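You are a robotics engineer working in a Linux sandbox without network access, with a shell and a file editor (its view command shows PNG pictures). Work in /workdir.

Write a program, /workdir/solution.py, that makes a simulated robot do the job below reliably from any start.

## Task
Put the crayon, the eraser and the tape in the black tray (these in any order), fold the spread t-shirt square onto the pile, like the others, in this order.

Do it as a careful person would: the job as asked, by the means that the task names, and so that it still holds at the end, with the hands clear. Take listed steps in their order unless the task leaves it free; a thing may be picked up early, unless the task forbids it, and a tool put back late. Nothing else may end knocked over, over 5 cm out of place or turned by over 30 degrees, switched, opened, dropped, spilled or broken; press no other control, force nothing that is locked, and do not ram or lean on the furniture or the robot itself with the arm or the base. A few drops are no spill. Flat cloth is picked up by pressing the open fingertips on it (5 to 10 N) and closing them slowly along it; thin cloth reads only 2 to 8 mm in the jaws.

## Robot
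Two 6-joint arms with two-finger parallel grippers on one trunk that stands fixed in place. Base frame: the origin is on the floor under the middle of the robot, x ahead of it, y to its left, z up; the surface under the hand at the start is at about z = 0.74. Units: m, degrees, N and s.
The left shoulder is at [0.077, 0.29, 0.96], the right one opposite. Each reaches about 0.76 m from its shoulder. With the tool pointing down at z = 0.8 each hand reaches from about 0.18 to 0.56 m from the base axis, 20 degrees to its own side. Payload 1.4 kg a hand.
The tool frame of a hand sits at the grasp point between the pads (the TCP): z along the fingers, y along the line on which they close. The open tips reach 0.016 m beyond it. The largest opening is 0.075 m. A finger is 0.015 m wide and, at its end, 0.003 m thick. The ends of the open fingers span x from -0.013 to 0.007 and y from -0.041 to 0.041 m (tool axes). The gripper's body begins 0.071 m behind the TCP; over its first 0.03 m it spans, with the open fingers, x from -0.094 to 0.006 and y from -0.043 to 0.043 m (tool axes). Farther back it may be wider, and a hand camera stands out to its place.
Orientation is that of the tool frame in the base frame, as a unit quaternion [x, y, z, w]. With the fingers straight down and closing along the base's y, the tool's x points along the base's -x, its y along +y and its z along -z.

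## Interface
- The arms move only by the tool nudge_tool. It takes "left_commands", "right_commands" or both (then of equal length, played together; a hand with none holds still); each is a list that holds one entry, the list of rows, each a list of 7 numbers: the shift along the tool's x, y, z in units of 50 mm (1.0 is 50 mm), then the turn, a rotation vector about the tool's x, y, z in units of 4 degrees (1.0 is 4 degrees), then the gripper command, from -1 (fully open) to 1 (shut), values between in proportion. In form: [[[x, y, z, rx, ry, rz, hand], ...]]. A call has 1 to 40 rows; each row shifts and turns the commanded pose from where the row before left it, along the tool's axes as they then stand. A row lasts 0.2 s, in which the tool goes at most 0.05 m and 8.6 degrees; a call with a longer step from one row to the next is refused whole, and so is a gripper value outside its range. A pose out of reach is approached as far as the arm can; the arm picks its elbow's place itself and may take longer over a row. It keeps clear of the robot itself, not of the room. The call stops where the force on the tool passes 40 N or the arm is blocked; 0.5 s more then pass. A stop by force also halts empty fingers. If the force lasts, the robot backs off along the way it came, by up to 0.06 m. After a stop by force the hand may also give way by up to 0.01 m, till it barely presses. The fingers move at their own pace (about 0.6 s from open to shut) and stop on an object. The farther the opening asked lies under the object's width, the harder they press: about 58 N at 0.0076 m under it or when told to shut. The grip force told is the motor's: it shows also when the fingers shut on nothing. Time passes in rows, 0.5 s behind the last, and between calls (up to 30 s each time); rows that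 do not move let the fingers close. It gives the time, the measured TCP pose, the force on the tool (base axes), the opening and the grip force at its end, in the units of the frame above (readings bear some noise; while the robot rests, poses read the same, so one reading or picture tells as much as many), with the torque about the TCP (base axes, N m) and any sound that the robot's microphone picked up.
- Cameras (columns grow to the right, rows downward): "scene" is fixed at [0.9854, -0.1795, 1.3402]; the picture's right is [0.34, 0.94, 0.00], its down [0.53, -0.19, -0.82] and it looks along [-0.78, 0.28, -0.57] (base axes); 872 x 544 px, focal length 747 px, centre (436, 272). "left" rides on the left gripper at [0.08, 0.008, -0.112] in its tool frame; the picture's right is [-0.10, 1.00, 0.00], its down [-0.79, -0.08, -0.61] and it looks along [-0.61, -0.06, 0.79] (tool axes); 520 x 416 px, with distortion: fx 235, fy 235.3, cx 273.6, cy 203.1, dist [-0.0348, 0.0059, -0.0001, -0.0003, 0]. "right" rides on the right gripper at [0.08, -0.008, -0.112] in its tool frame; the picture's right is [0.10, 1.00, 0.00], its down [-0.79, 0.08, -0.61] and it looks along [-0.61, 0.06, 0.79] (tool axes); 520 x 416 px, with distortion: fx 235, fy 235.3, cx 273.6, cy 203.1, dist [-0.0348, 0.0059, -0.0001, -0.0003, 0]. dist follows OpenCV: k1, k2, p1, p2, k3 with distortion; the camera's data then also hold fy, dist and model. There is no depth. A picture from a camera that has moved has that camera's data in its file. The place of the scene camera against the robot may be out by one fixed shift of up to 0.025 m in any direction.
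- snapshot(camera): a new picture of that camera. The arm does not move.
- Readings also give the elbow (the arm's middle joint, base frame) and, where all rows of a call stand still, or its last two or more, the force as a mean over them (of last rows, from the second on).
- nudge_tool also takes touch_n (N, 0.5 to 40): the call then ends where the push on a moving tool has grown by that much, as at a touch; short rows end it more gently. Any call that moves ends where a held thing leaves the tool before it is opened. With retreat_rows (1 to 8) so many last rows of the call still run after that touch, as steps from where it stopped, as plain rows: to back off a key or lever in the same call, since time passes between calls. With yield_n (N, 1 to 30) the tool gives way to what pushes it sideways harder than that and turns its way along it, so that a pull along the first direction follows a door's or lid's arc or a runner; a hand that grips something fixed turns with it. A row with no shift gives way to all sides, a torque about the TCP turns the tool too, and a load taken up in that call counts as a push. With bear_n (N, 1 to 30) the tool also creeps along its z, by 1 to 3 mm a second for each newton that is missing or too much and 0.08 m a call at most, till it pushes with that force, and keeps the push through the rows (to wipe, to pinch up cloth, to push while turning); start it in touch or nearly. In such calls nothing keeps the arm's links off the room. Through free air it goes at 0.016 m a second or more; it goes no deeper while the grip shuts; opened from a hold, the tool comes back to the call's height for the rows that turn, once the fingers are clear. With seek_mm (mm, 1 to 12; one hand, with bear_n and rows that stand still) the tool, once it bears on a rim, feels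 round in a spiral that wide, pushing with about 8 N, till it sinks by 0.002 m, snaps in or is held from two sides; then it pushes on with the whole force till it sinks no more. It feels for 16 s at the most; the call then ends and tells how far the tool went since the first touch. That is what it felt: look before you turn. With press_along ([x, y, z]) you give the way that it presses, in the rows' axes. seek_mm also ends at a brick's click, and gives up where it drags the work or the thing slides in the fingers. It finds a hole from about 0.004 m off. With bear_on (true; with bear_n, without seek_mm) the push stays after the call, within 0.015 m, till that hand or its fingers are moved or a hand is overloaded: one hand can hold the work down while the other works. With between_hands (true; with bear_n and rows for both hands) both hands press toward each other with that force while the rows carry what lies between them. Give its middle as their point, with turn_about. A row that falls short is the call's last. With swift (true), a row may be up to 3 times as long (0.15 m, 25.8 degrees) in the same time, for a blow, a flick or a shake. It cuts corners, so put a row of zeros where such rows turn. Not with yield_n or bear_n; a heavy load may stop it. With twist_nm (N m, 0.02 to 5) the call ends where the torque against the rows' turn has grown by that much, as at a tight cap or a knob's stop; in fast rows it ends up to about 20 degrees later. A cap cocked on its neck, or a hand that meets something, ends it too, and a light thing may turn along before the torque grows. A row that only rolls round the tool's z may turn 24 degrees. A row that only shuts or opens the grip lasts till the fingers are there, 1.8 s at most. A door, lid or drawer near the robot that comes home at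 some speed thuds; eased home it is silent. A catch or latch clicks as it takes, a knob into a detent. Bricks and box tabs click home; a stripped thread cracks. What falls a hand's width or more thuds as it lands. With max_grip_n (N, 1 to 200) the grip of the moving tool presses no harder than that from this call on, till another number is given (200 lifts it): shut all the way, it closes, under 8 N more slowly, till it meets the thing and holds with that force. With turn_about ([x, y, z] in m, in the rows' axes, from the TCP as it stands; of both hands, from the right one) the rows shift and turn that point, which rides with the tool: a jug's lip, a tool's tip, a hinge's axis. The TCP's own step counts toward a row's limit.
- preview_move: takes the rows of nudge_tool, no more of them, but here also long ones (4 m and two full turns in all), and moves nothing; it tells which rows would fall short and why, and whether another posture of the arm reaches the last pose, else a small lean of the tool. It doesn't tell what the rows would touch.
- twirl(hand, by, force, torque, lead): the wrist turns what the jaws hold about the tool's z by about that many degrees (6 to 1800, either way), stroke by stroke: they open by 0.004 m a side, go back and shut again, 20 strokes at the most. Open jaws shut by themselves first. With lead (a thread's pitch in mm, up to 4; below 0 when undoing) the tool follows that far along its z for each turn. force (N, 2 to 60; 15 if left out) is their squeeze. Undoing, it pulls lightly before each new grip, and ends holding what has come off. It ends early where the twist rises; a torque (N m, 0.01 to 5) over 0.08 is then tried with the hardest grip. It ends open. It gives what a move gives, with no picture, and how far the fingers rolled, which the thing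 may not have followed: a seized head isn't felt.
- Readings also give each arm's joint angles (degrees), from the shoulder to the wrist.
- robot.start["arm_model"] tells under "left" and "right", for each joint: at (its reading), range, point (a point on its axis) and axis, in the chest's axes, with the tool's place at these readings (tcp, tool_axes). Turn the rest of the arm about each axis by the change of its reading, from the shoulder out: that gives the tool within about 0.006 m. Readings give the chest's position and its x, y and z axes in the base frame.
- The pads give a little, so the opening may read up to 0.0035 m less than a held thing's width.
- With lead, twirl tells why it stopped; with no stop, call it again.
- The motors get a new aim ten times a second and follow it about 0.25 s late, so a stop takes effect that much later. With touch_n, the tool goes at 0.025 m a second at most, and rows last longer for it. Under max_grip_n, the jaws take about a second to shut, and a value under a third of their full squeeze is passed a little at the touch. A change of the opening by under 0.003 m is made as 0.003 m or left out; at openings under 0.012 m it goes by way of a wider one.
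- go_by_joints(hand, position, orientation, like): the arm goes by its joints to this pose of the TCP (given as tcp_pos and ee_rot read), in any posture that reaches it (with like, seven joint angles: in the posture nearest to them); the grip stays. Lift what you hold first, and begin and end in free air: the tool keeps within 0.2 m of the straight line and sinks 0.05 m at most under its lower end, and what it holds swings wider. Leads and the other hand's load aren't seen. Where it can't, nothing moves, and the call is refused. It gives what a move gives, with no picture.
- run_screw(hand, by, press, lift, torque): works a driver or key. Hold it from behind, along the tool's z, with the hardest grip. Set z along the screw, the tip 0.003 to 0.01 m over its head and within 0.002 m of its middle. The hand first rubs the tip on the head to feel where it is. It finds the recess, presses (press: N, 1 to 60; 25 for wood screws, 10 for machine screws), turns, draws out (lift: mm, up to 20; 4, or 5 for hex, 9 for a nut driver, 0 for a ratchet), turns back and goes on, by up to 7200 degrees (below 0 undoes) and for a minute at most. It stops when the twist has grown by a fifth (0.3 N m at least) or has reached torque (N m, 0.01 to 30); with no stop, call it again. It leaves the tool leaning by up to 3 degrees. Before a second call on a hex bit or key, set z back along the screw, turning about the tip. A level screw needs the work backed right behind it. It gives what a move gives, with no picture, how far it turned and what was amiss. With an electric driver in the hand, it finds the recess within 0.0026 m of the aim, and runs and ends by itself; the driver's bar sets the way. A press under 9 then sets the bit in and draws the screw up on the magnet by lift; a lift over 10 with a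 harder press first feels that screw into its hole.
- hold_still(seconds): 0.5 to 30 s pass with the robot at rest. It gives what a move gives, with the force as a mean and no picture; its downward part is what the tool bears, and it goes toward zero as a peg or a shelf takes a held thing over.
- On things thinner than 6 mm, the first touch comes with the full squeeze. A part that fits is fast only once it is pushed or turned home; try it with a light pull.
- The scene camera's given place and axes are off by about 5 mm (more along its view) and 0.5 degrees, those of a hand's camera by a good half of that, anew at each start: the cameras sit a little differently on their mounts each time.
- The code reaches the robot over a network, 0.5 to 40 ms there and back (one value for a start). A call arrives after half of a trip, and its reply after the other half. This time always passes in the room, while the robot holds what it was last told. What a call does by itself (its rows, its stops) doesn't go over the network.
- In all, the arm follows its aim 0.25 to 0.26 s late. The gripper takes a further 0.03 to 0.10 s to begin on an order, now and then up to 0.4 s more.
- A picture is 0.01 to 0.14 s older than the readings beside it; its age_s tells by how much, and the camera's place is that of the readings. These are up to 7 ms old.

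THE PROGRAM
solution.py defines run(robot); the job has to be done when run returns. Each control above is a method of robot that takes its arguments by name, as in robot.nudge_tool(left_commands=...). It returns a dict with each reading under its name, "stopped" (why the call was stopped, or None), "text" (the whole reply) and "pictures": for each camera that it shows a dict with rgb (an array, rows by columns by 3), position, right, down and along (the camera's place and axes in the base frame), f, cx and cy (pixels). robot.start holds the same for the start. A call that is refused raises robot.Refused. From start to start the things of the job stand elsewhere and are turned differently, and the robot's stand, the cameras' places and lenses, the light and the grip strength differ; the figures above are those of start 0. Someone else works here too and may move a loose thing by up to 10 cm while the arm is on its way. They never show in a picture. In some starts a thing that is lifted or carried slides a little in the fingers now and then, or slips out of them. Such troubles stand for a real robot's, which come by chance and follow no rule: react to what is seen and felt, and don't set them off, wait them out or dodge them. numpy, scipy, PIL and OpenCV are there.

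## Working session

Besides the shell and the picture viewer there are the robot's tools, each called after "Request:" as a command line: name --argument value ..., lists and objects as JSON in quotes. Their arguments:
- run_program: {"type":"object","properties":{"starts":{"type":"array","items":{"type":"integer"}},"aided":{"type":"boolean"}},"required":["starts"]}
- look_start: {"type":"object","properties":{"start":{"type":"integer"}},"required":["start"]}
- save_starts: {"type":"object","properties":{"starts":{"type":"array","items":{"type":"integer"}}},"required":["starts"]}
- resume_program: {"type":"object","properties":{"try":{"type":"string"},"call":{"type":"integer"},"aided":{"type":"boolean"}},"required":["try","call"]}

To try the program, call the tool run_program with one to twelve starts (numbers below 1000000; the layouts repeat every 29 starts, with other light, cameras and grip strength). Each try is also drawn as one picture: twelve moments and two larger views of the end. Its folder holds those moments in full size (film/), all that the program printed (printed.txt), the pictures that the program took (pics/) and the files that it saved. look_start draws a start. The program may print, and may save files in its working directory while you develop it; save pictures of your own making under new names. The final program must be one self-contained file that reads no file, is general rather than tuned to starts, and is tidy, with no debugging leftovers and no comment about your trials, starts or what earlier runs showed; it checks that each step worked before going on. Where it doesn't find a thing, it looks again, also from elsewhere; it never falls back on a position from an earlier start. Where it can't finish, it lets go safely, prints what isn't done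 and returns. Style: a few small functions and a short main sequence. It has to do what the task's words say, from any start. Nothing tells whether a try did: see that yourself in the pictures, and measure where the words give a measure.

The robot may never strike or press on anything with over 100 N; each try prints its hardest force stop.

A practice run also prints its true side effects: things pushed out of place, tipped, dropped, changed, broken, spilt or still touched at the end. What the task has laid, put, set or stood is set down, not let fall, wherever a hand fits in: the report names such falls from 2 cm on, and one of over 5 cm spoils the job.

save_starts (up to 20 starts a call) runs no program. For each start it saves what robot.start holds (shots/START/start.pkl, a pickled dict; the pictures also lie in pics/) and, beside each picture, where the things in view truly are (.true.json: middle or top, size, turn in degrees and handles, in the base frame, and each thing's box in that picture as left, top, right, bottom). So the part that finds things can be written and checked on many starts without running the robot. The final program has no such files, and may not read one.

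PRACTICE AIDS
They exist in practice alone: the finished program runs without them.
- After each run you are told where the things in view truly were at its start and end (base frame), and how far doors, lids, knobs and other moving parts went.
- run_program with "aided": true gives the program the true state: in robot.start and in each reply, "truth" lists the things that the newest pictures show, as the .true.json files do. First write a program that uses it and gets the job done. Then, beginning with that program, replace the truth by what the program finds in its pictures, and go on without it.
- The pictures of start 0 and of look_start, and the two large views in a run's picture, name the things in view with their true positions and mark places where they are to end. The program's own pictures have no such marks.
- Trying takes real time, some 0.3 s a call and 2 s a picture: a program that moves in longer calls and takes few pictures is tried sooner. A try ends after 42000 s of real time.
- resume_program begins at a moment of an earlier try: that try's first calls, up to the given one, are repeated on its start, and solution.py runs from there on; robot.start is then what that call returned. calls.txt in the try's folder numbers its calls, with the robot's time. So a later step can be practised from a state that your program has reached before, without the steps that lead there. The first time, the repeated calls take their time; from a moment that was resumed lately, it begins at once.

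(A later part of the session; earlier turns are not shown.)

Request:
run_program --starts '[140,141,142,143,144,146,148,150,151,160,162,164]' --aided false

```text
start 140: the program ran to its end; ended at 232 s after 171 calls; force stops 0; side effects: none; picture: runs/026_start140/film.png
truly, at the start (base frame, m): crayon middle [0.291, 0.251, 0.748], turned 142.0 degrees; black tray top [0.517, 0.316, 0.744], turned -102.0 degrees; eraser middle [0.276, 0.175, 0.748], turned -73.0 degrees; tape middle [0.442, 0.195, 0.749], turned -66.0 degrees; orange t-shirt middle [0.454, -0.07, 0.742], its own corners (two of the hem, then the upper outer ends) [[0.194, 0.112, 0.742], [0.194, -0.252, 0.743], [0.581, -0.345, 0.743], [0.581, 0.204, 0.743]], the middle of its top edge [0.678, -0.07, 0.742], 100% lying open; tray middle [0.517, 0.316, 0.754], turned -102.0 degrees; folded orange t-shirt middle [0.332, -0.386, 0.771], turned -89.0 degrees; folded orange t-shirt middle [0.329, -0.383, 0.75], turned -91.0 degrees
truly, at the end (base frame, m): crayon middle [0.549, 0.292, 0.752], turned 169.0 degrees; black tray top [0.517, 0.316, 0.744], turned -102.0 degrees; eraser middle [0.559, 0.328, 0.752], turned -11.0 degrees; tape middle [0.484, 0.334, 0.753], turned -59.0 degrees; orange t-shirt middle [0.314, -0.382, 0.798], its own corners (two of the hem, then the upper outer ends) [[0.428, -0.349, 0.787], [0.415, -0.435, 0.786], [0.356, -0.375, 0.8], [0.363, -0.439, 0.81]], the middle of its top edge [0.436, -0.394, 0.783], 25% lying open; folded orange t-shirt middle [0.335, -0.38, 0.771], turned -91.0 degrees; folded orange t-shirt middle [0.333, -0.382, 0.75], turned -92.0 degrees; tray middle [0.517, 0.316, 0.754], turned -102.0 degrees

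start 141: the program ran to its end; ended at 145 s after 128 calls; force stops 0; side effects: none; picture: runs/026_start141/film.png
truly, at the start (base frame, m): crayon middle [0.266, 0.076, 0.748], turned -107.0 degrees; black tray top [0.563, 0.236, 0.744], turned -126.0 degrees; eraser middle [0.378, 0.114, 0.748], turned -147.0 degrees; tape middle [0.484, 0.086, 0.749], turned -121.0 degrees; orange t-shirt middle [0.504, -0.17, 0.742], its own corners (two of the hem, then the upper outer ends) [[0.244, 0.012, 0.742], [0.244, -0.352, 0.743], [0.631, -0.445, 0.743], [0.631, 0.104, 0.743]], the middle of its top edge [0.728, -0.17, 0.742], 100% lying open; tray middle [0.563, 0.236, 0.754], turned -126.0 degrees; folded orange t-shirt middle [0.382, -0.486, 0.771], turned -89.0 degrees; folded orange t-shirt middle [0.379, -0.483, 0.75], turned -91.0 degrees
truly, at the end (base frame, m): crayon middle [0.576, 0.201, 0.752], turned -34.0 degrees; black tray top [0.565, 0.236, 0.744], turned -126.0 degrees; eraser middle [0.609, 0.234, 0.752], turned 148.0 degrees; tape middle [0.544, 0.261, 0.753], turned -126.0 degrees; orange t-shirt middle [0.447, -0.135, 0.743], its own corners (two of the hem, then the upper outer ends) [[0.196, 0.016, 0.749], [0.184, -0.298, 0.732], [0.564, -0.406, 0.742], [0.586, 0.117, 0.741]], the middle of its top edge [0.67, -0.139, 0.742], 97% lying open; tray middle [0.565, 0.236, 0.754], turned -126.0 degrees; leaflet middle [0.996, -0.11, 0.873], turned 90.0 degrees
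Not done: folding the t-shirt neatly onto the pile (the t-shirt could not be pinched up)

start 142: the program ran to its end; ended at 221 s after 166 calls; force stops 0; side effects: none; picture: runs/026_start142/film.png
truly, at the start (base frame, m): crayon middle [0.276, 0.189, 0.748], turned -170.0 degrees; black tray top [0.524, 0.296, 0.744], turned -79.0 degrees; eraser middle [0.374, 0.216, 0.748], turned -118.0 degrees; tape middle [0.435, 0.174, 0.749], turned -85.0 degrees; orange t-shirt middle [0.454, -0.07, 0.742], its own corners (two of the hem, then the upper outer ends) [[0.194, 0.112, 0.742], [0.194, -0.252, 0.743], [0.581, -0.345, 0.743], [0.581, 0.204, 0.743]], the middle of its top edge [0.678, -0.07, 0.742], 100% lying open; tray middle [0.524, 0.296, 0.754], turned -79.0 degrees; folded orange t-shirt middle [0.332, -0.386, 0.771], turned -89.0 degrees; folded orange t-shirt middle [0.329, -0.383, 0.75], turned -91.0 degrees
truly, at the end (base frame, m): crayon middle [0.56, 0.285, 0.752], turned -166.0 degrees; black tray top [0.525, 0.296, 0.744], turned -79.0 degrees; eraser middle [0.559, 0.328, 0.752], turned -166.0 degrees; tape middle [0.49, 0.298, 0.753], turned -60.0 degrees; orange t-shirt middle [0.327, -0.392, 0.797], its own corners (two of the hem, then the upper outer ends) [[0.427, -0.357, 0.791], [0.412, -0.438, 0.788], [0.394, -0.375, 0.787], [0.392, -0.438, 0.798]], the middle of its top edge [0.451, -0.408, 0.782], 27% lying open; folded orange t-shirt middle [0.333, -0.39, 0.771], turned -91.0 degrees; folded orange t-shirt middle [0.33, -0.392, 0.75], turned -91.0 degrees; tray middle [0.525, 0.296, 0.754], turned -79.0 degrees

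start 143: the program ran to its end; ended at 223 s after 164 calls; force stops 0; side effects: none; picture: runs/026_start143/film.png
truly, at the start (base frame, m): crayon middle [0.347, 0.144, 0.748], turned -102.0 degrees; black tray top [0.535, 0.288, 0.744], turned -81.0 degrees; eraser middle [0.394, 0.224, 0.748], turned 31.0 degrees; tape middle [0.496, 0.16, 0.749], turned -72.0 degrees; orange t-shirt middle [0.554, -0.12, 0.742], its own corners (two of the hem, then the upper outer ends) [[0.294, 0.062, 0.742], [0.294, -0.302, 0.743], [0.681, -0.395, 0.743], [0.681, 0.154, 0.743]], the middle of its top edge [0.778, -0.12, 0.742], 100% lying open; tray middle [0.535, 0.288, 0.754], turned -81.0 degrees
truly, at the end (base frame, m): crayon middle [0.567, 0.273, 0.752], turned 11.0 degrees; black tray top [0.535, 0.288, 0.744], turned -81.0 degrees; eraser middle [0.568, 0.316, 0.752], turned 12.0 degrees; tape middle [0.498, 0.29, 0.753], turned -40.0 degrees; orange t-shirt middle [0.423, -0.423, 0.797], its own corners (two of the hem, then the upper outer ends) [[0.523, -0.391, 0.79], [0.495, -0.488, 0.785], [0.476, -0.431, 0.788], [0.509, -0.43, 0.79]], the middle of its top edge [0.553, -0.427, 0.781], 28% lying open; folded orange t-shirt middle [0.43, -0.43, 0.771], turned -90.0 degrees; folded orange t-shirt middle [0.428, -0.43, 0.75], turned -91.0 degrees; tray middle [0.535, 0.288, 0.754], turned -81.0 degrees

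start 144: the program ran to its end; ended at 226 s after 158 calls; force stops 0; side effects: none; picture: runs/026_start144/film.png
truly, at the start (base frame, m): crayon middle [0.349, 0.055, 0.748], turned -115.0 degrees; black tray top [0.608, 0.173, 0.744], turned -91.0 degrees; eraser middle [0.465, 0.046, 0.748], turned -84.0 degrees; tape middle [0.533, 0.052, 0.749], turned -93.0 degrees; orange t-shirt middle [0.504, -0.22, 0.742], its own corners (two of the hem, then the upper outer ends) [[0.244, -0.038, 0.742], [0.244, -0.402, 0.743], [0.631, -0.495, 0.743], [0.631, 0.054, 0.743]], the middle of its top edge [0.728, -0.22, 0.742], 100% lying open
truly, at the end (base frame, m): crayon middle [0.638, 0.148, 0.752], turned 3.0 degrees; black tray top [0.609, 0.173, 0.744], turned -91.0 degrees; eraser middle [0.637, 0.191, 0.752], turned 4.0 degrees; tape middle [0.573, 0.179, 0.753], turned -60.0 degrees; orange t-shirt middle [0.374, -0.515, 0.798], its own corners (two of the hem, then the upper outer ends) [[0.481, -0.483, 0.787], [0.456, -0.568, 0.788], [0.432, -0.517, 0.783], [0.461, -0.526, 0.788]], the middle of its top edge [0.5, -0.526, 0.783], 29% lying open; folded orange t-shirt middle [0.393, -0.519, 0.771], turned -91.0 degrees; folded orange t-shirt middle [0.392, -0.521, 0.75], turned -92.0 degrees; tray middle [0.609, 0.173, 0.754], turned -91.0 degrees

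start 146: the program ran to its end; ended at 238 s after 249 calls; force stops 0; side effects: none; picture: runs/026_start146/film.png
truly, at the start (base frame, m): crayon middle [0.198, 0.061, 0.748], turned -98.0 degrees; black tray top [0.484, 0.238, 0.744], turned -89.0 degrees; eraser middle [0.331, 0.209, 0.748], turned 115.0 degrees; tape middle [0.434, 0.126, 0.749], turned -74.0 degrees; orange t-shirt middle [0.454, -0.17, 0.742], its own corners (two of the hem, then the upper outer ends) [[0.194, 0.012, 0.742], [0.194, -0.352, 0.743], [0.581, -0.445, 0.743], [0.581, 0.104, 0.743]], the middle of its top edge [0.678, -0.17, 0.742], 100% lying open; tray middle [0.484, 0.238, 0.754], turned -89.0 degrees
truly, at the end (base frame, m): crayon middle [0.502, 0.206, 0.752], turned 2.0 degrees; black tray top [0.477, 0.233, 0.744], turned -88.0 degrees; eraser middle [0.511, 0.253, 0.752], turned -176.0 degrees; tape middle [0.44, 0.234, 0.753], turned -42.0 degrees; orange t-shirt middle [0.454, -0.17, 0.742], its own corners (two of the hem, then the upper outer ends) [[0.194, 0.012, 0.742], [0.194, -0.352, 0.743], [0.581, -0.445, 0.743], [0.581, 0.104, 0.743]], the middle of its top edge [0.678, -0.17, 0.742], 100% lying open; folded orange t-shirt middle [0.332, -0.486, 0.771], turned -89.0 degrees; folded orange t-shirt middle [0.329, -0.483, 0.75], turned -91.0 degrees; tray middle [0.477, 0.233, 0.754], turned -88.0 degrees
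Not done: putting the crayon, the eraser and the tape in the tray; folding the t-shirt neatly onto the pile (crayon could not be put in the tray)

start 148: the program ran to its end; ended at 230 s after 217 calls; force stops 0; side effects: crew eraser was dropped, not set down; eraser was let fall 7 cm into its place; picture: runs/026_start148/film.png
truly, at the start (base frame, m): crayon middle [0.444, 0.253, 0.748], turned -62.0 degrees; black tray top [0.601, 0.337, 0.744], turned -87.0 degrees; eraser middle [0.284, 0.27, 0.748], turned -165.0 degrees; tape middle [0.521, 0.226, 0.749], turned -116.0 degrees; orange t-shirt middle [0.504, -0.07, 0.742], its own corners (two of the hem, then the upper outer ends) [[0.244, 0.112, 0.742], [0.244, -0.252, 0.743], [0.631, -0.345, 0.743], [0.631, 0.204, 0.743]], the middle of its top edge [0.728, -0.07, 0.742], 100% lying open; tray middle [0.601, 0.337, 0.754], turned -87.0 degrees; folded orange t-shirt middle [0.382, -0.386, 0.771], turned -89.0 degrees; folded orange t-shirt middle [0.379, -0.383, 0.75], turned -91.0 degrees
truly, at the end (base frame, m): crayon middle [0.455, 0.256, 0.748], turned -82.0 degrees; black tray top [0.601, 0.337, 0.744], turned -87.0 degrees; eraser middle [0.396, 0.252, 0.752], turned 151.0 degrees; tape middle [0.564, 0.341, 0.753], turned -102.0 degrees; orange t-shirt middle [0.504, -0.07, 0.742], its own corners (two of the hem, then the upper outer ends) [[0.244, 0.112, 0.742], [0.244, -0.252, 0.743], [0.631, -0.345, 0.743], [0.631, 0.204, 0.743]], the middle of its top edge [0.728, -0.07, 0.742], 100% lying open; folded orange t-shirt middle [0.382, -0.386, 0.771], turned -89.0 degrees; folded orange t-shirt middle [0.379, -0.383, 0.75], turned -91.0 degrees; tray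 middle [0.601, 0.337, 0.754], turned -87.0 degrees
Not done: putting the crayon, the eraser and the tape in the tray; folding the t-shirt neatly onto the pile (eraser and crayon could not be put in the tray)

start 150: the program ran to its end; ended at 221 s after 167 calls; force stops 0; side effects: none; picture: runs/026_start150/film.png
truly, at the start (base frame, m): crayon middle [0.286, 0.127, 0.748], turned -77.0 degrees; black tray top [0.565, 0.278, 0.744], turned -98.0 degrees; eraser middle [0.41, 0.098, 0.748], turned -123.0 degrees; tape middle [0.332, 0.237, 0.749], turned -99.0 degrees; orange t-shirt middle [0.504, -0.12, 0.742], its own corners (two of the hem, then the upper outer ends) [[0.244, 0.062, 0.742], [0.244, -0.302, 0.743], [0.631, -0.395, 0.743], [0.631, 0.154, 0.743]], the middle of its top edge [0.728, -0.12, 0.742], 100% lying open; tray middle [0.565, 0.278, 0.754], turned -98.0 degrees
truly, at the end (base frame, m): crayon middle [0.592, 0.254, 0.752], turned -7.0 degrees; black tray top [0.565, 0.278, 0.744], turned -98.0 degrees; eraser middle [0.604, 0.294, 0.752], turned 173.0 degrees; tape middle [0.529, 0.289, 0.753], turned -86.0 degrees; orange t-shirt middle [0.374, -0.439, 0.797], its own corners (two of the hem, then the upper outer ends) [[0.484, -0.418, 0.788], [0.483, -0.5, 0.789], [0.416, -0.43, 0.788], [0.434, -0.495, 0.807]], the middle of its top edge [0.493, -0.453, 0.783], 25% lying open; folded orange t-shirt middle [0.388, -0.44, 0.771], turned -94.0 degrees; folded orange t-shirt middle [0.383, -0.444, 0.75], turned -94.0 degrees; tray middle [0.565, 0.278, 0.754], turned -98.0 degrees

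start 151: the program ran to its end; ended at 251 s after 185 calls; force stops 0; side effects: none; picture: runs/026_start151/film.png
truly, at the start (base frame, m): crayon middle [0.308, 0.223, 0.748], turned -25.0 degrees; black tray top [0.545, 0.252, 0.744], turned -60.0 degrees; eraser middle [0.306, 0.106, 0.748], turned -91.0 degrees; tape middle [0.43, 0.089, 0.749], turned -108.0 degrees; orange t-shirt middle [0.454, -0.17, 0.742], its own corners (two of the hem, then the upper outer ends) [[0.194, 0.012, 0.742], [0.194, -0.352, 0.743], [0.581, -0.445, 0.743], [0.581, 0.104, 0.743]], the middle of its top edge [0.678, -0.17, 0.742], 100% lying open; tray middle [0.545, 0.252, 0.754], turned -60.0 degrees
truly, at the end (base frame, m): crayon middle [0.582, 0.248, 0.752], turned 34.0 degrees; black tray top [0.546, 0.252, 0.744], turned -60.0 degrees; eraser middle [0.566, 0.291, 0.752], turned 35.0 degrees; tape middle [0.512, 0.238, 0.753], turned -48.0 degrees; orange t-shirt middle [0.327, -0.475, 0.797], its own corners (two of the hem, then the upper outer ends) [[0.433, -0.45, 0.79], [0.397, -0.538, 0.787], [0.381, -0.469, 0.793], [0.401, -0.511, 0.798]], the middle of its top edge [0.455, -0.479, 0.782], 29% lying open; folded orange t-shirt middle [0.338, -0.484, 0.771], turned -91.0 degrees; folded orange t-shirt middle [0.335, -0.484, 0.75], turned -92.0 degrees; tray middle [0.546, 0.252, 0.754], turned -60.0 degrees

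start 160: the program ran to its end; ended at 219 s after 159 calls; force stops 0; side effects: none; picture: runs/026_start160/film.png
truly, at the start (base frame, m): crayon middle [0.328, 0.24, 0.748], turned 160.0 degrees; black tray top [0.511, 0.328, 0.744], turned -69.0 degrees; eraser middle [0.334, 0.153, 0.748], turned -112.0 degrees; tape middle [0.432, 0.185, 0.749], turned -102.0 degrees; orange t-shirt middle [0.454, -0.07, 0.742], its own corners (two of the hem, then the upper outer ends) [[0.194, 0.112, 0.742], [0.194, -0.252, 0.743], [0.581, -0.345, 0.743], [0.581, 0.204, 0.743]], the middle of its top edge [0.678, -0.07, 0.742], 100% lying open; tray middle [0.511, 0.328, 0.754], turned -69.0 degrees; folded orange t-shirt middle [0.332, -0.386, 0.771], turned -89.0 degrees; folded orange t-shirt middle [0.329, -0.383, 0.75], turned -91.0 degrees
truly, at the end (base frame, m): crayon middle [0.546, 0.316, 0.752], turned -159.0 degrees; black tray top [0.511, 0.328, 0.744], turned -69.0 degrees; eraser middle [0.534, 0.358, 0.752], turned 26.0 degrees; tape middle [0.472, 0.322, 0.753], turned -63.0 degrees; orange t-shirt middle [0.322, -0.407, 0.797], its own corners (two of the hem, then the upper outer ends) [[0.425, -0.353, 0.783], [0.426, -0.46, 0.789], [0.381, -0.403, 0.791], [0.383, -0.469, 0.809]], the middle of its top edge [0.449, -0.413, 0.782], 25% lying open; folded orange t-shirt middle [0.329, -0.403, 0.771], turned -91.0 degrees; folded orange t-shirt middle [0.325, -0.406, 0.75], turned -92.0 degrees; tray middle [0.511, 0.328, 0.754], turned -69.0 degrees

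start 162: the program ran to its end; ended at 225 s after 168 calls; force stops 0; side effects: none; picture: runs/026_start162/film.png
truly, at the start (base frame, m): crayon middle [0.288, -0.001, 0.748], turned 164.0 degrees; black tray top [0.336, 0.199, 0.744], turned -64.0 degrees; eraser middle [0.357, 0.074, 0.748], turned -67.0 degrees; tape middle [0.431, 0.011, 0.749], turned -83.0 degrees; orange t-shirt middle [0.454, -0.22, 0.742], its own corners (two of the hem, then the upper outer ends) [[0.194, -0.038, 0.742], [0.194, -0.402, 0.743], [0.581, -0.495, 0.743], [0.581, 0.054, 0.743]], the middle of its top edge [0.678, -0.22, 0.742], 100% lying open; tray middle [0.336, 0.199, 0.754], turned -64.0 degrees
truly, at the end (base frame, m): crayon middle [0.36, 0.184, 0.752], turned -152.0 degrees; black tray top [0.332, 0.197, 0.744], turned -63.0 degrees; eraser middle [0.352, 0.222, 0.752], turned 26.0 degrees; tape middle [0.28, 0.184, 0.753], turned -14.0 degrees; orange t-shirt middle [0.296, -0.534, 0.794], its own corners (two of the hem, then the upper outer ends) [[0.355, -0.412, 0.75], [0.387, -0.586, 0.788], [0.35, -0.536, 0.784], [0.374, -0.577, 0.799]], the middle of its top edge [0.433, -0.554, 0.783], 30% lying open; folded orange t-shirt middle [0.318, -0.541, 0.771], turned -100.0 degrees; tray middle [0.332, 0.197, 0.754], turned -63.0 degrees; folded orange t-shirt middle [0.313, -0.546, 0.75], turned -103.0 degrees

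start 164: the program ran to its end; ended at 246 s after 171 calls; force stops 0; side effects: none; picture: runs/026_start164/film.png
truly, at the start (base frame, m): crayon middle [0.331, 0.155, 0.748], turned 166.0 degrees; black tray top [0.623, 0.246, 0.744], turned -93.0 degrees; eraser middle [0.417, 0.144, 0.748], turned -91.0 degrees; tape middle [0.485, 0.173, 0.749], turned -95.0 degrees; orange t-shirt middle [0.504, -0.12, 0.742], its own corners (two of the hem, then the upper outer ends) [[0.244, 0.062, 0.742], [0.244, -0.302, 0.743], [0.631, -0.394, 0.743], [0.631, 0.154, 0.743]], the middle of its top edge [0.728, -0.12, 0.742], 100% lying open; folded orange t-shirt middle [0.383, -0.436, 0.771], turned -89.0 degrees; folded orange t-shirt middle [0.38, -0.432, 0.75], turned -91.0 degrees
truly, at the end (base frame, m): crayon middle [0.65, 0.222, 0.752], turned 176.0 degrees; black tray top [0.624, 0.246, 0.744], turned -93.0 degrees; eraser middle [0.659, 0.26, 0.752], turned -4.0 degrees; tape middle [0.581, 0.254, 0.753], turned -80.0 degrees; orange t-shirt middle [0.368, -0.445, 0.797], its own corners (two of the hem, then the upper outer ends) [[0.456, -0.393, 0.785], [0.461, -0.473, 0.786], [0.421, -0.436, 0.788], [0.447, -0.466, 0.799]], the middle of its top edge [0.498, -0.439, 0.783], 27% lying open; folded orange t-shirt middle [0.38, -0.437, 0.771], turned -86.0 degrees; folded orange t-shirt middle [0.383, -0.434, 0.75], turned -87.0 degrees; tray middle [0.624, 0.246, 0.754], turned -93.0 degrees
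```

```bash
cd /workdir; cp solution.py dev/final_026.py; cp -r src dev/src_026 2>/dev/null || cp -r dev/src dev/src_026; ls dev src; cat runs/026_start148/calls.txt | cut -c1-220 | head -150
```

```text
dev:
b0.png
b1.png
b2.png
beam.py
cls.py
col.py
cols.pkl
core.py
dbg.py
e1.py
e10.py
e11.py
e2.py
e3.py
e4.py
e5.py
e6.py
e7.py
e8.py
e9.py
end.py
f2.py
far.py
fin.py
final.sh
final_024.py
final_025.py
final_026.py
hang.py
hang2.py
ids.py
inset.py
lg.sh
lib0.py
m1.png
m2.png
meas.py
mk.sh
mock.py
mont.py
more.py
o.png
ortho.py
p.png
pile.py
plan1.py
plan2.py
pv.py
reach.py
rel.py
seq.py
side.py
skew.py
src_026
strip.py
t10.py
t11.py
t12.py
t2.py
t20.py
t21.py
t22.py
t23.py
t24.py
t25.py
t26.py
t27.py
t3.py
t4.py
t5.py
t6.py
t7.py
t8.py
t9.py
table.py
tmpl.py
top.py
top2.py
touch.py
traycases.pkl
var.py
vis.py
wid.py
wp.py

src:
a_core.py
b_see.py
c_items.py
d_shirt.py
y_dev.py
z_all.py
z_beam.py
z_exp.py
z_items.py
z_shirt.py
1 2.6 s nudge_tool
2 3.9 s nudge_tool
3 4.9 s hold_still
4 4.9 s snapshot
5 6.6 s nudge_tool
6 7.6 s hold_still
7 7.6 s snapshot
8 9.4 s nudge_tool
9 10.5 s hold_still
10 10.5 s snapshot
11 12.8 s nudge_tool
12 13.8 s hold_still
13 13.8 s snapshot
14 15.0 s nudge_tool
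15 16.0 s hold_still
16 16.0 s snapshot
17 17.2 s nudge_tool
18 18.2 s hold_still
19 18.2 s snapshot
20 19.2 s nudge_tool
21 20.3 s hold_still
22 20.3 s snapshot
23 21.6 s nudge_tool
24 23.3 s nudge_tool
25 26.0 s nudge_tool
26 26.9 s nudge_tool
27 28.4 s nudge_tool
28 29.4 s hold_still
29 29.4 s snapshot
30 30.2 s nudge_tool
31 32.9 s nudge_tool
32 33.9 s nudge_tool
33 34.9 s nudge_tool
34 36.2 s nudge_tool
35 37.5 s nudge_tool
36 38.5 s hold_still
37 38.6 s snapshot
38 39.8 s nudge_tool
39 40.9 s hold_still
40 40.9 s snapshot
41 43.2 s nudge_tool
42 44.2 s hold_still
43 44.2 s snapshot
44 45.5 s nudge_tool
45 46.5 s hold_still
46 46.6 s snapshot
47 48.4 s nudge_tool
48 49.5 s hold_still
49 49.5 s snapshot
50 50.9 s nudge_tool
51 52.0 s hold_still
52 52.0 s snapshot
53 53.1 s nudge_tool
54 54.6 s nudge_tool
55 56.9 s nudge_tool
56 57.9 s nudge_tool
57 59.8 s nudge_tool
58 60.8 s hold_still
59 60.8 s snapshot
60 62.0 s nudge_tool
61 63.0 s hold_still
62 63.0 s snapshot
63 65.3 s nudge_tool
64 66.3 s hold_still
65 66.3 s snapshot
66 67.8 s nudge_tool
67 68.8 s hold_still
68 68.9 s snapshot
69 70.3 s nudge_tool
70 71.3 s hold_still
71 71.3 s snapshot
72 72.2 s nudge_tool
73 73.8 s nudge_tool
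74 76.7 s nudge_tool
75 77.7 s nudge_tool
76 78.6 s nudge_tool
77 80.1 s nudge_tool
78 81.2 s hold_still
79 81.2 s snapshot
80 82.4 s nudge_tool
81 83.4 s hold_still
82 83.4 s snapshot
83 85.8 s nudge_tool
84 86.8 s hold_still
85 86.8 s snapshot
86 88.3 s nudge_tool
87 89.3 s hold_still
88 89.3 s snapshot
89 90.5 s nudge_tool
90 91.5 s hold_still
91 91.6 s snapshot
92 92.9 s nudge_tool
93 94.5 s nudge_tool
94 97.6 s nudge_tool
95 98.5 s nudge_tool
96 99.5 s nudge_tool
97 101.0 s nudge_tool
98 102.0 s hold_still
99 102.0 s snapshot
100 103.2 s nudge_tool
101 104.2 s hold_still
102 104.2 s snapshot
103 106.5 s nudge_tool
104 107.5 s hold_still
105 107.5 s snapshot
106 109.0 s nudge_tool
107 110.0 s hold_still
108 110.0 s snapshot
109 111.4 s nudge_tool
110 112.5 s hold_still
111 112.5 s snapshot
112 114.0 s nudge_tool
113 115.6 s nudge_tool
114 118.5 s nudge_tool
115 119.5 s nudge_tool
116 120.4 s nudge_tool
117 122.1 s nudge_tool
118 123.2 s hold_still
119 123.2 s snapshot
120 124.5 s nudge_tool
121 125.5 s hold_still
122 125.5 s snapshot
123 127.8 s nudge_tool
124 128.8 s hold_still
125 128.8 s snapshot
126 130.3 s nudge_tool
127 131.3 s hold_still
128 131.3 s snapshot
129 132.8 s nudge_tool
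130 133.8 s hold_still
131 133.9 s snapshot
132 135.3 s nudge_tool
133 136.9 s nudge_tool
134 140.0 s nudge_tool
135 141.0 s nudge_tool
136 141.9 s nudge_tool
137 143.6 s nudge_tool
138 144.7 s hold_still
139 144.7 s snapshot
140 145.8 s nudge_tool
141 146.8 s hold_still
142 146.9 s snapshot
143 149.1 s nudge_tool
144 150.2 s hold_still
145 150.2 s snapshot
146 151.7 s nudge_tool
147 152.7 s hold_still
148 152.7 s snapshot
149 154.1 s nudge_tool
150 155.1 s hold_still
```

View /workdir/runs/026_start148/film.png

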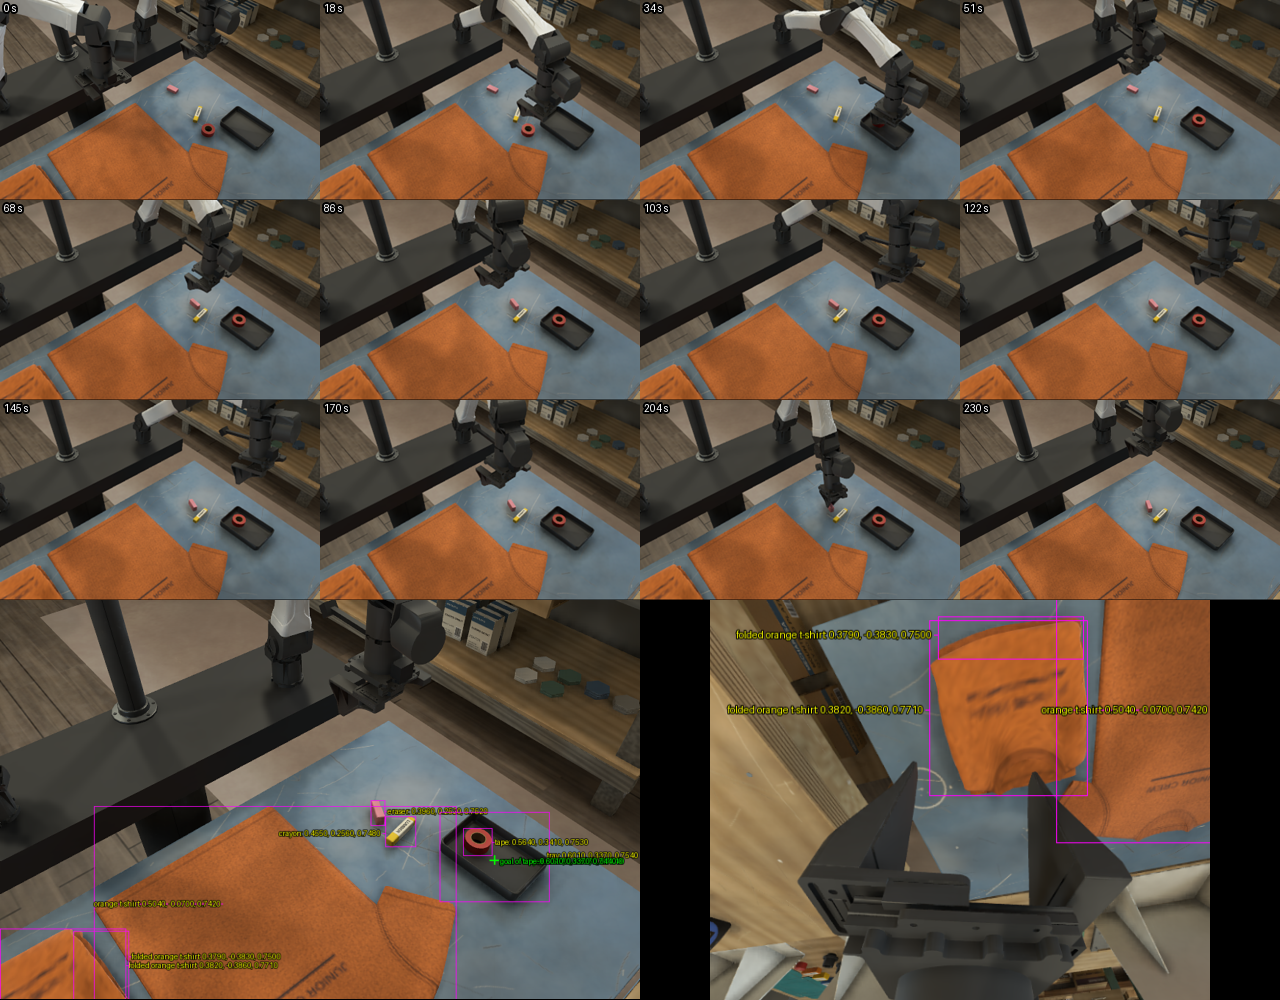

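```bash
cd /workdir; ls runs/026_start148 runs/026_start148/pics | head -60; cat dev/mk.sh dev/final.sh dev/mont.py; cat src/y_dev.py; cat src/z_exp.py | head -40
```

```text
runs/026_start148:
calls.txt
film
film.png
pics
printed.txt
solution.py

runs/026_start148/pics:
000_left.json
000_left.png
000_right.json
000_right.png
000_scene.json
000_scene.png
004_left.json
004_left.png
008_left.json
008_left.png
011_left.json
011_left.png
015_left.json
015_left.png
018_left.json
018_left.png
022_left.json
022_left.png
025_left.json
025_left.png
034_left.json
034_left.png
043_left.json
043_left.png
047_left.json
047_left.png
050_left.json
050_left.png
054_left.json
054_left.png
057_left.json
057_left.png
061_left.json
061_left.png
069_left.json
069_left.png
073_left.json
073_left.png
076_left.json
076_left.png
080_left.json
080_left.png
083_left.json
083_left.png
093_left.json
093_left.png
096_left.json
096_left.png
100_left.json
100_left.png
103_left.json
#!/bin/bash
cd /workdir; cat src/a_core.py src/b_see.py src/c_items.py src/d_shirt.py src/y_dev.py src/z_$1.py > solution.py; python3 -m py_compile solution.py && echo built
#!/bin/bash
cd /workdir; python3 - <<'P'
parts=[open(f'src/{n}.py').read() for n in ('a_core','b_see','c_items','d_shirt','z_all')]
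text='\n\n\n'.join('\n'.join(l for l in p.strip('\n').split('\n') if not l.endswith('# DEV')) for p in parts)+'\n'
open('solution.py','w').write(text)
print(len(text.split('\n')),'lines; long:',[i+1 for i,l in enumerate(text.split('\n')) if len(l)>120])
P
python3 -m py_compile solution.py && grep -nE 'note\(|truth|trace\(|DEV' solution.py; python3 -m pyflakes solution.py 2>/dev/null
import sys,cv2,numpy as np
def mont(files,cols,w,out,labels=None):
    ims=[]
    for i,f in enumerate(files):
        im=cv2.imread(f) if isinstance(f,str) else f
        h=int(im.shape[0]*w/im.shape[1]); im=cv2.resize(im,(w,h),interpolation=cv2.INTER_AREA if w<im.shape[1] else cv2.INTER_CUBIC)
        lab=labels[i] if labels else (f.split('/')[-1] if isinstance(f,str) else str(i))
        cv2.putText(im,lab,(3,14),0,0.5,(0,255,255),1)
        ims.append(im)
    H=max(i.shape[0] for i in ims)
    ims=[cv2.copyMakeBorder(i,0,H-i.shape[0],0,0,0) for i in ims]
    while len(ims)%cols: ims.append(np.zeros_like(ims[0]))
    cv2.imwrite(out,np.vstack([np.hstack(ims[i:i+cols]) for i in range(0,len(ims),cols)]))
if __name__=='__main__':
    mont(sys.argv[4:],int(sys.argv[2]),int(sys.argv[3]),sys.argv[1])
import time, builtins
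np.set_printoptions(precision=4, suppress=True, linewidth=220, legacy='1.25')
_LOG = open('log.txt', 'w'); T0 = time.time()
def note(*a): builtins.print(*a, file=_LOG, flush=True)
def trace(arms, paths, options):
    n = arms.now
    text = ' | '.join(l for l in n['text'].split('\n') if not l.startswith(('t:', 'left_', 'right_', 'chest', 'left joints allow', 'right joints allow')))
    for h in paths:
        p, R = arms.pose(h); c, C = arms.aim[h]
        note(f" t={n['t']:.1f} {h[0]} n={len(paths[h])} tip={p} err={np.round((p-c)*1000,1)} F={n[h+'_ft_force']} op={n[h+'_opening']} gf={n[h+'_grip_force']} w={time.time()-T0:.0f}", ','.join(options))
    if text: note('   NOTE', text[:400])
def truth(arms, tag='', cam='scene'):
    r = arms.robot.snapshot(camera=cam)
    for t in r.get('truth', []):
        if t['name'] == 'orange t-shirt': note('   TRUTH', tag, 'shirt', {k: t[k] for k in ('corners', 'neck', 'top_z', 'own_corners') if k in t})
        elif 't-shirt' in t['name'] and t['centre'][2] > 0.76 and tag not in ('drape', 'pulled'): note('   TRUTH', tag, 'pile', t['centre'], t['yaw'])
def run(robot):
    arms = Arms(robot)
    arms.gap["left"] = 0
    def state(tag):
        r = robot.snapshot(camera="scene")
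        print(tag, arms.tip("right").round(4), (arms.pose("right")[1] * tool(-6, 0, 0, 90).inv()).as_rotvec(degrees=True).round(1), arms.now["right_ft_force"], arms.now["right_opening"], arms.now["right_joint angles"], [(t["centre"], t["yaw"]) for t in r["truth"] if "folded" in t["name"]])
    hand, xy, turn, gap = "right", np.array([0.4274, -0.0931]), tool(-6.05, 0, 6, 90), 0.06
    state("start")
    for force in (6, 8, 10):
        arms.move({hand: (at(xy, TABLE + 0.03), turn, gap)}, {hand: (at(xy, TABLE + 0.003), turn)}, step=0.015)
        state("down")
        tip, turn = arms.aim[hand]
        arms.play({hand: [(tip, turn, gap)] * 4 + [(tip, turn, 0)]}, max_grip_n=40, bear_n=force, press_along=turn.inv().apply(-UP).tolist())
        state("shut")
        gap = min(OPEN, gap + 0.01)
        arms.jaws([hand], gap)
        state("open")
```

View /workdir/runs/026_start146/film.png

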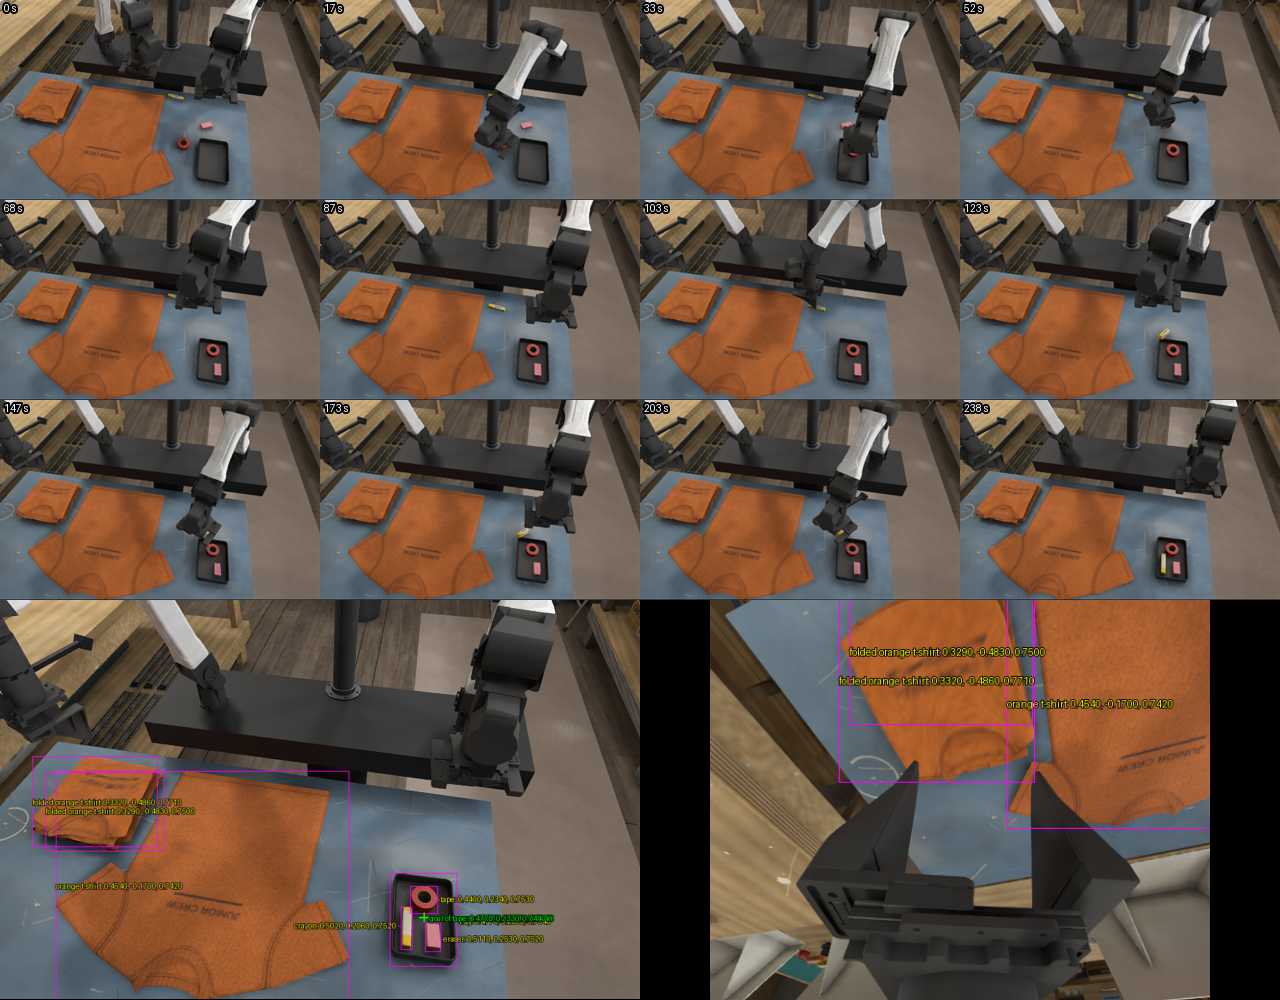

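View /workdir/runs/026_start141/film.png

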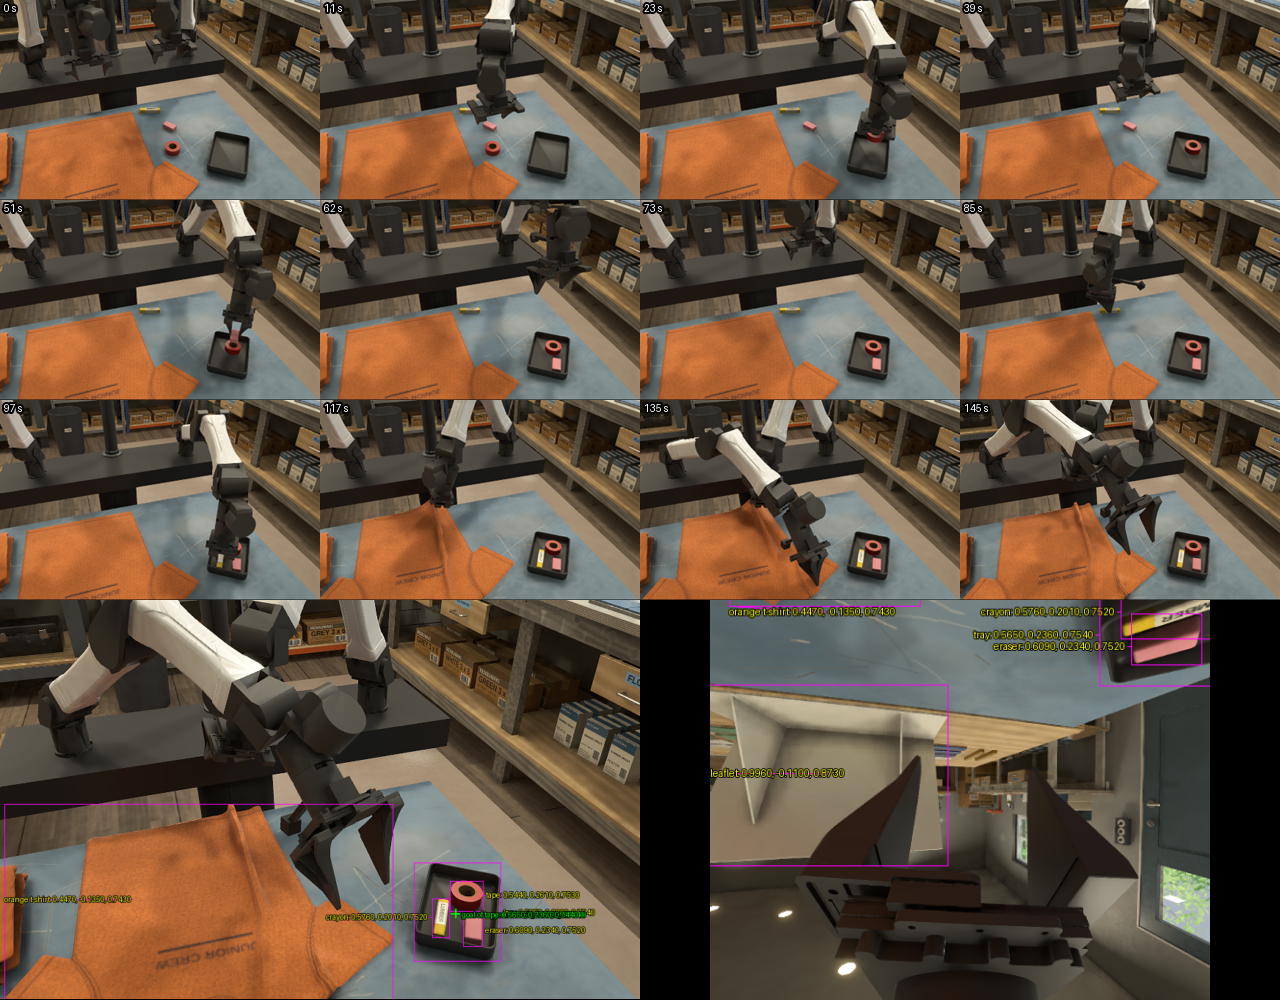

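View /workdir/runs/026_start162/film.png

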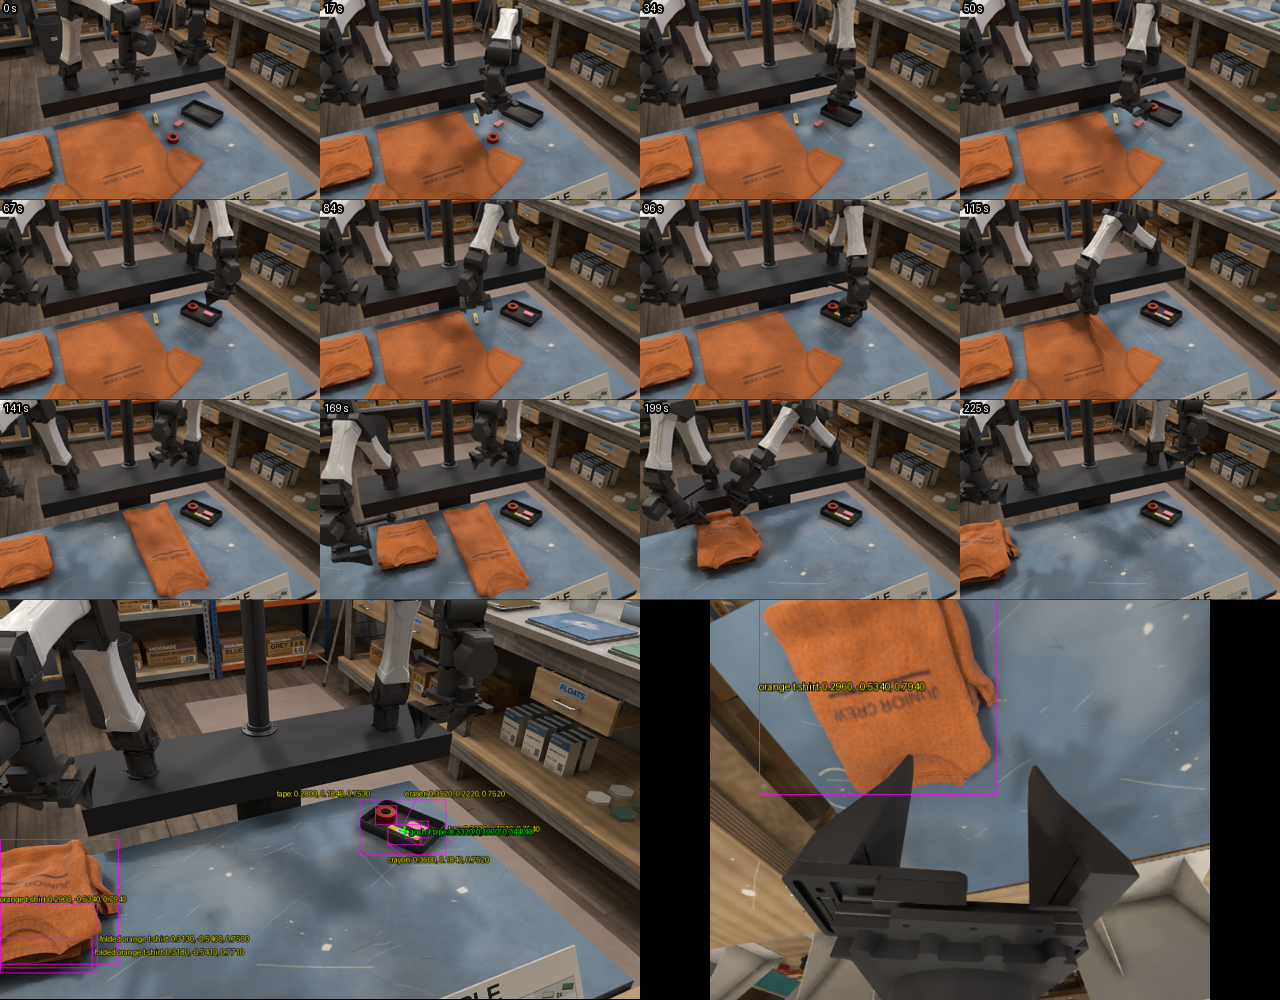

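```bash
cd /workdir; ls runs/026_start141/pics/*.png | tail -8; tail -32 runs/026_start141/calls.txt; python3 dev/mont.py dev/m1.png 3 520 $(ls runs/026_start141/pics/*.png | tail -6)
```

```text
runs/026_start141/pics/087_left.png
runs/026_start141/pics/091_left.png
runs/026_start141/pics/099_left.png
runs/026_start141/pics/111_left.png
runs/026_start141/pics/115_left.png
runs/026_start141/pics/118_left.png
runs/026_start141/pics/122_left.png
runs/026_start141/pics/129_right.png
97 104.5 s snapshot
98 107.4 s nudge_tool
99 108.4 s hold_still
100 108.4 s snapshot
101 110.2 s nudge_tool
102 111.3 s hold_still
103 111.3 s snapshot
104 113.0 s nudge_tool
105 115.9 s nudge_tool
106 117.2 s nudge_tool
107 119.9 s nudge_tool
108 120.9 s hold_still
109 120.9 s snapshot
110 125.2 s nudge_tool
111 126.0 s nudge_tool
112 126.9 s nudge_tool
113 128.2 s nudge_tool
114 129.5 s nudge_tool
115 130.4 s nudge_tool
116 131.8 s nudge_tool
117 134.7 s nudge_tool
118 135.8 s nudge_tool
119 137.4 s nudge_tool
120 138.3 s nudge_tool
121 139.2 s nudge_tool
122 139.9 s nudge_tool
123 140.6 s nudge_tool
124 141.3 s nudge_tool
125 142.5 s nudge_tool
126 143.7 s nudge_tool
127 144.4 s nudge_tool
128 145.2 s nudge_tool
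```

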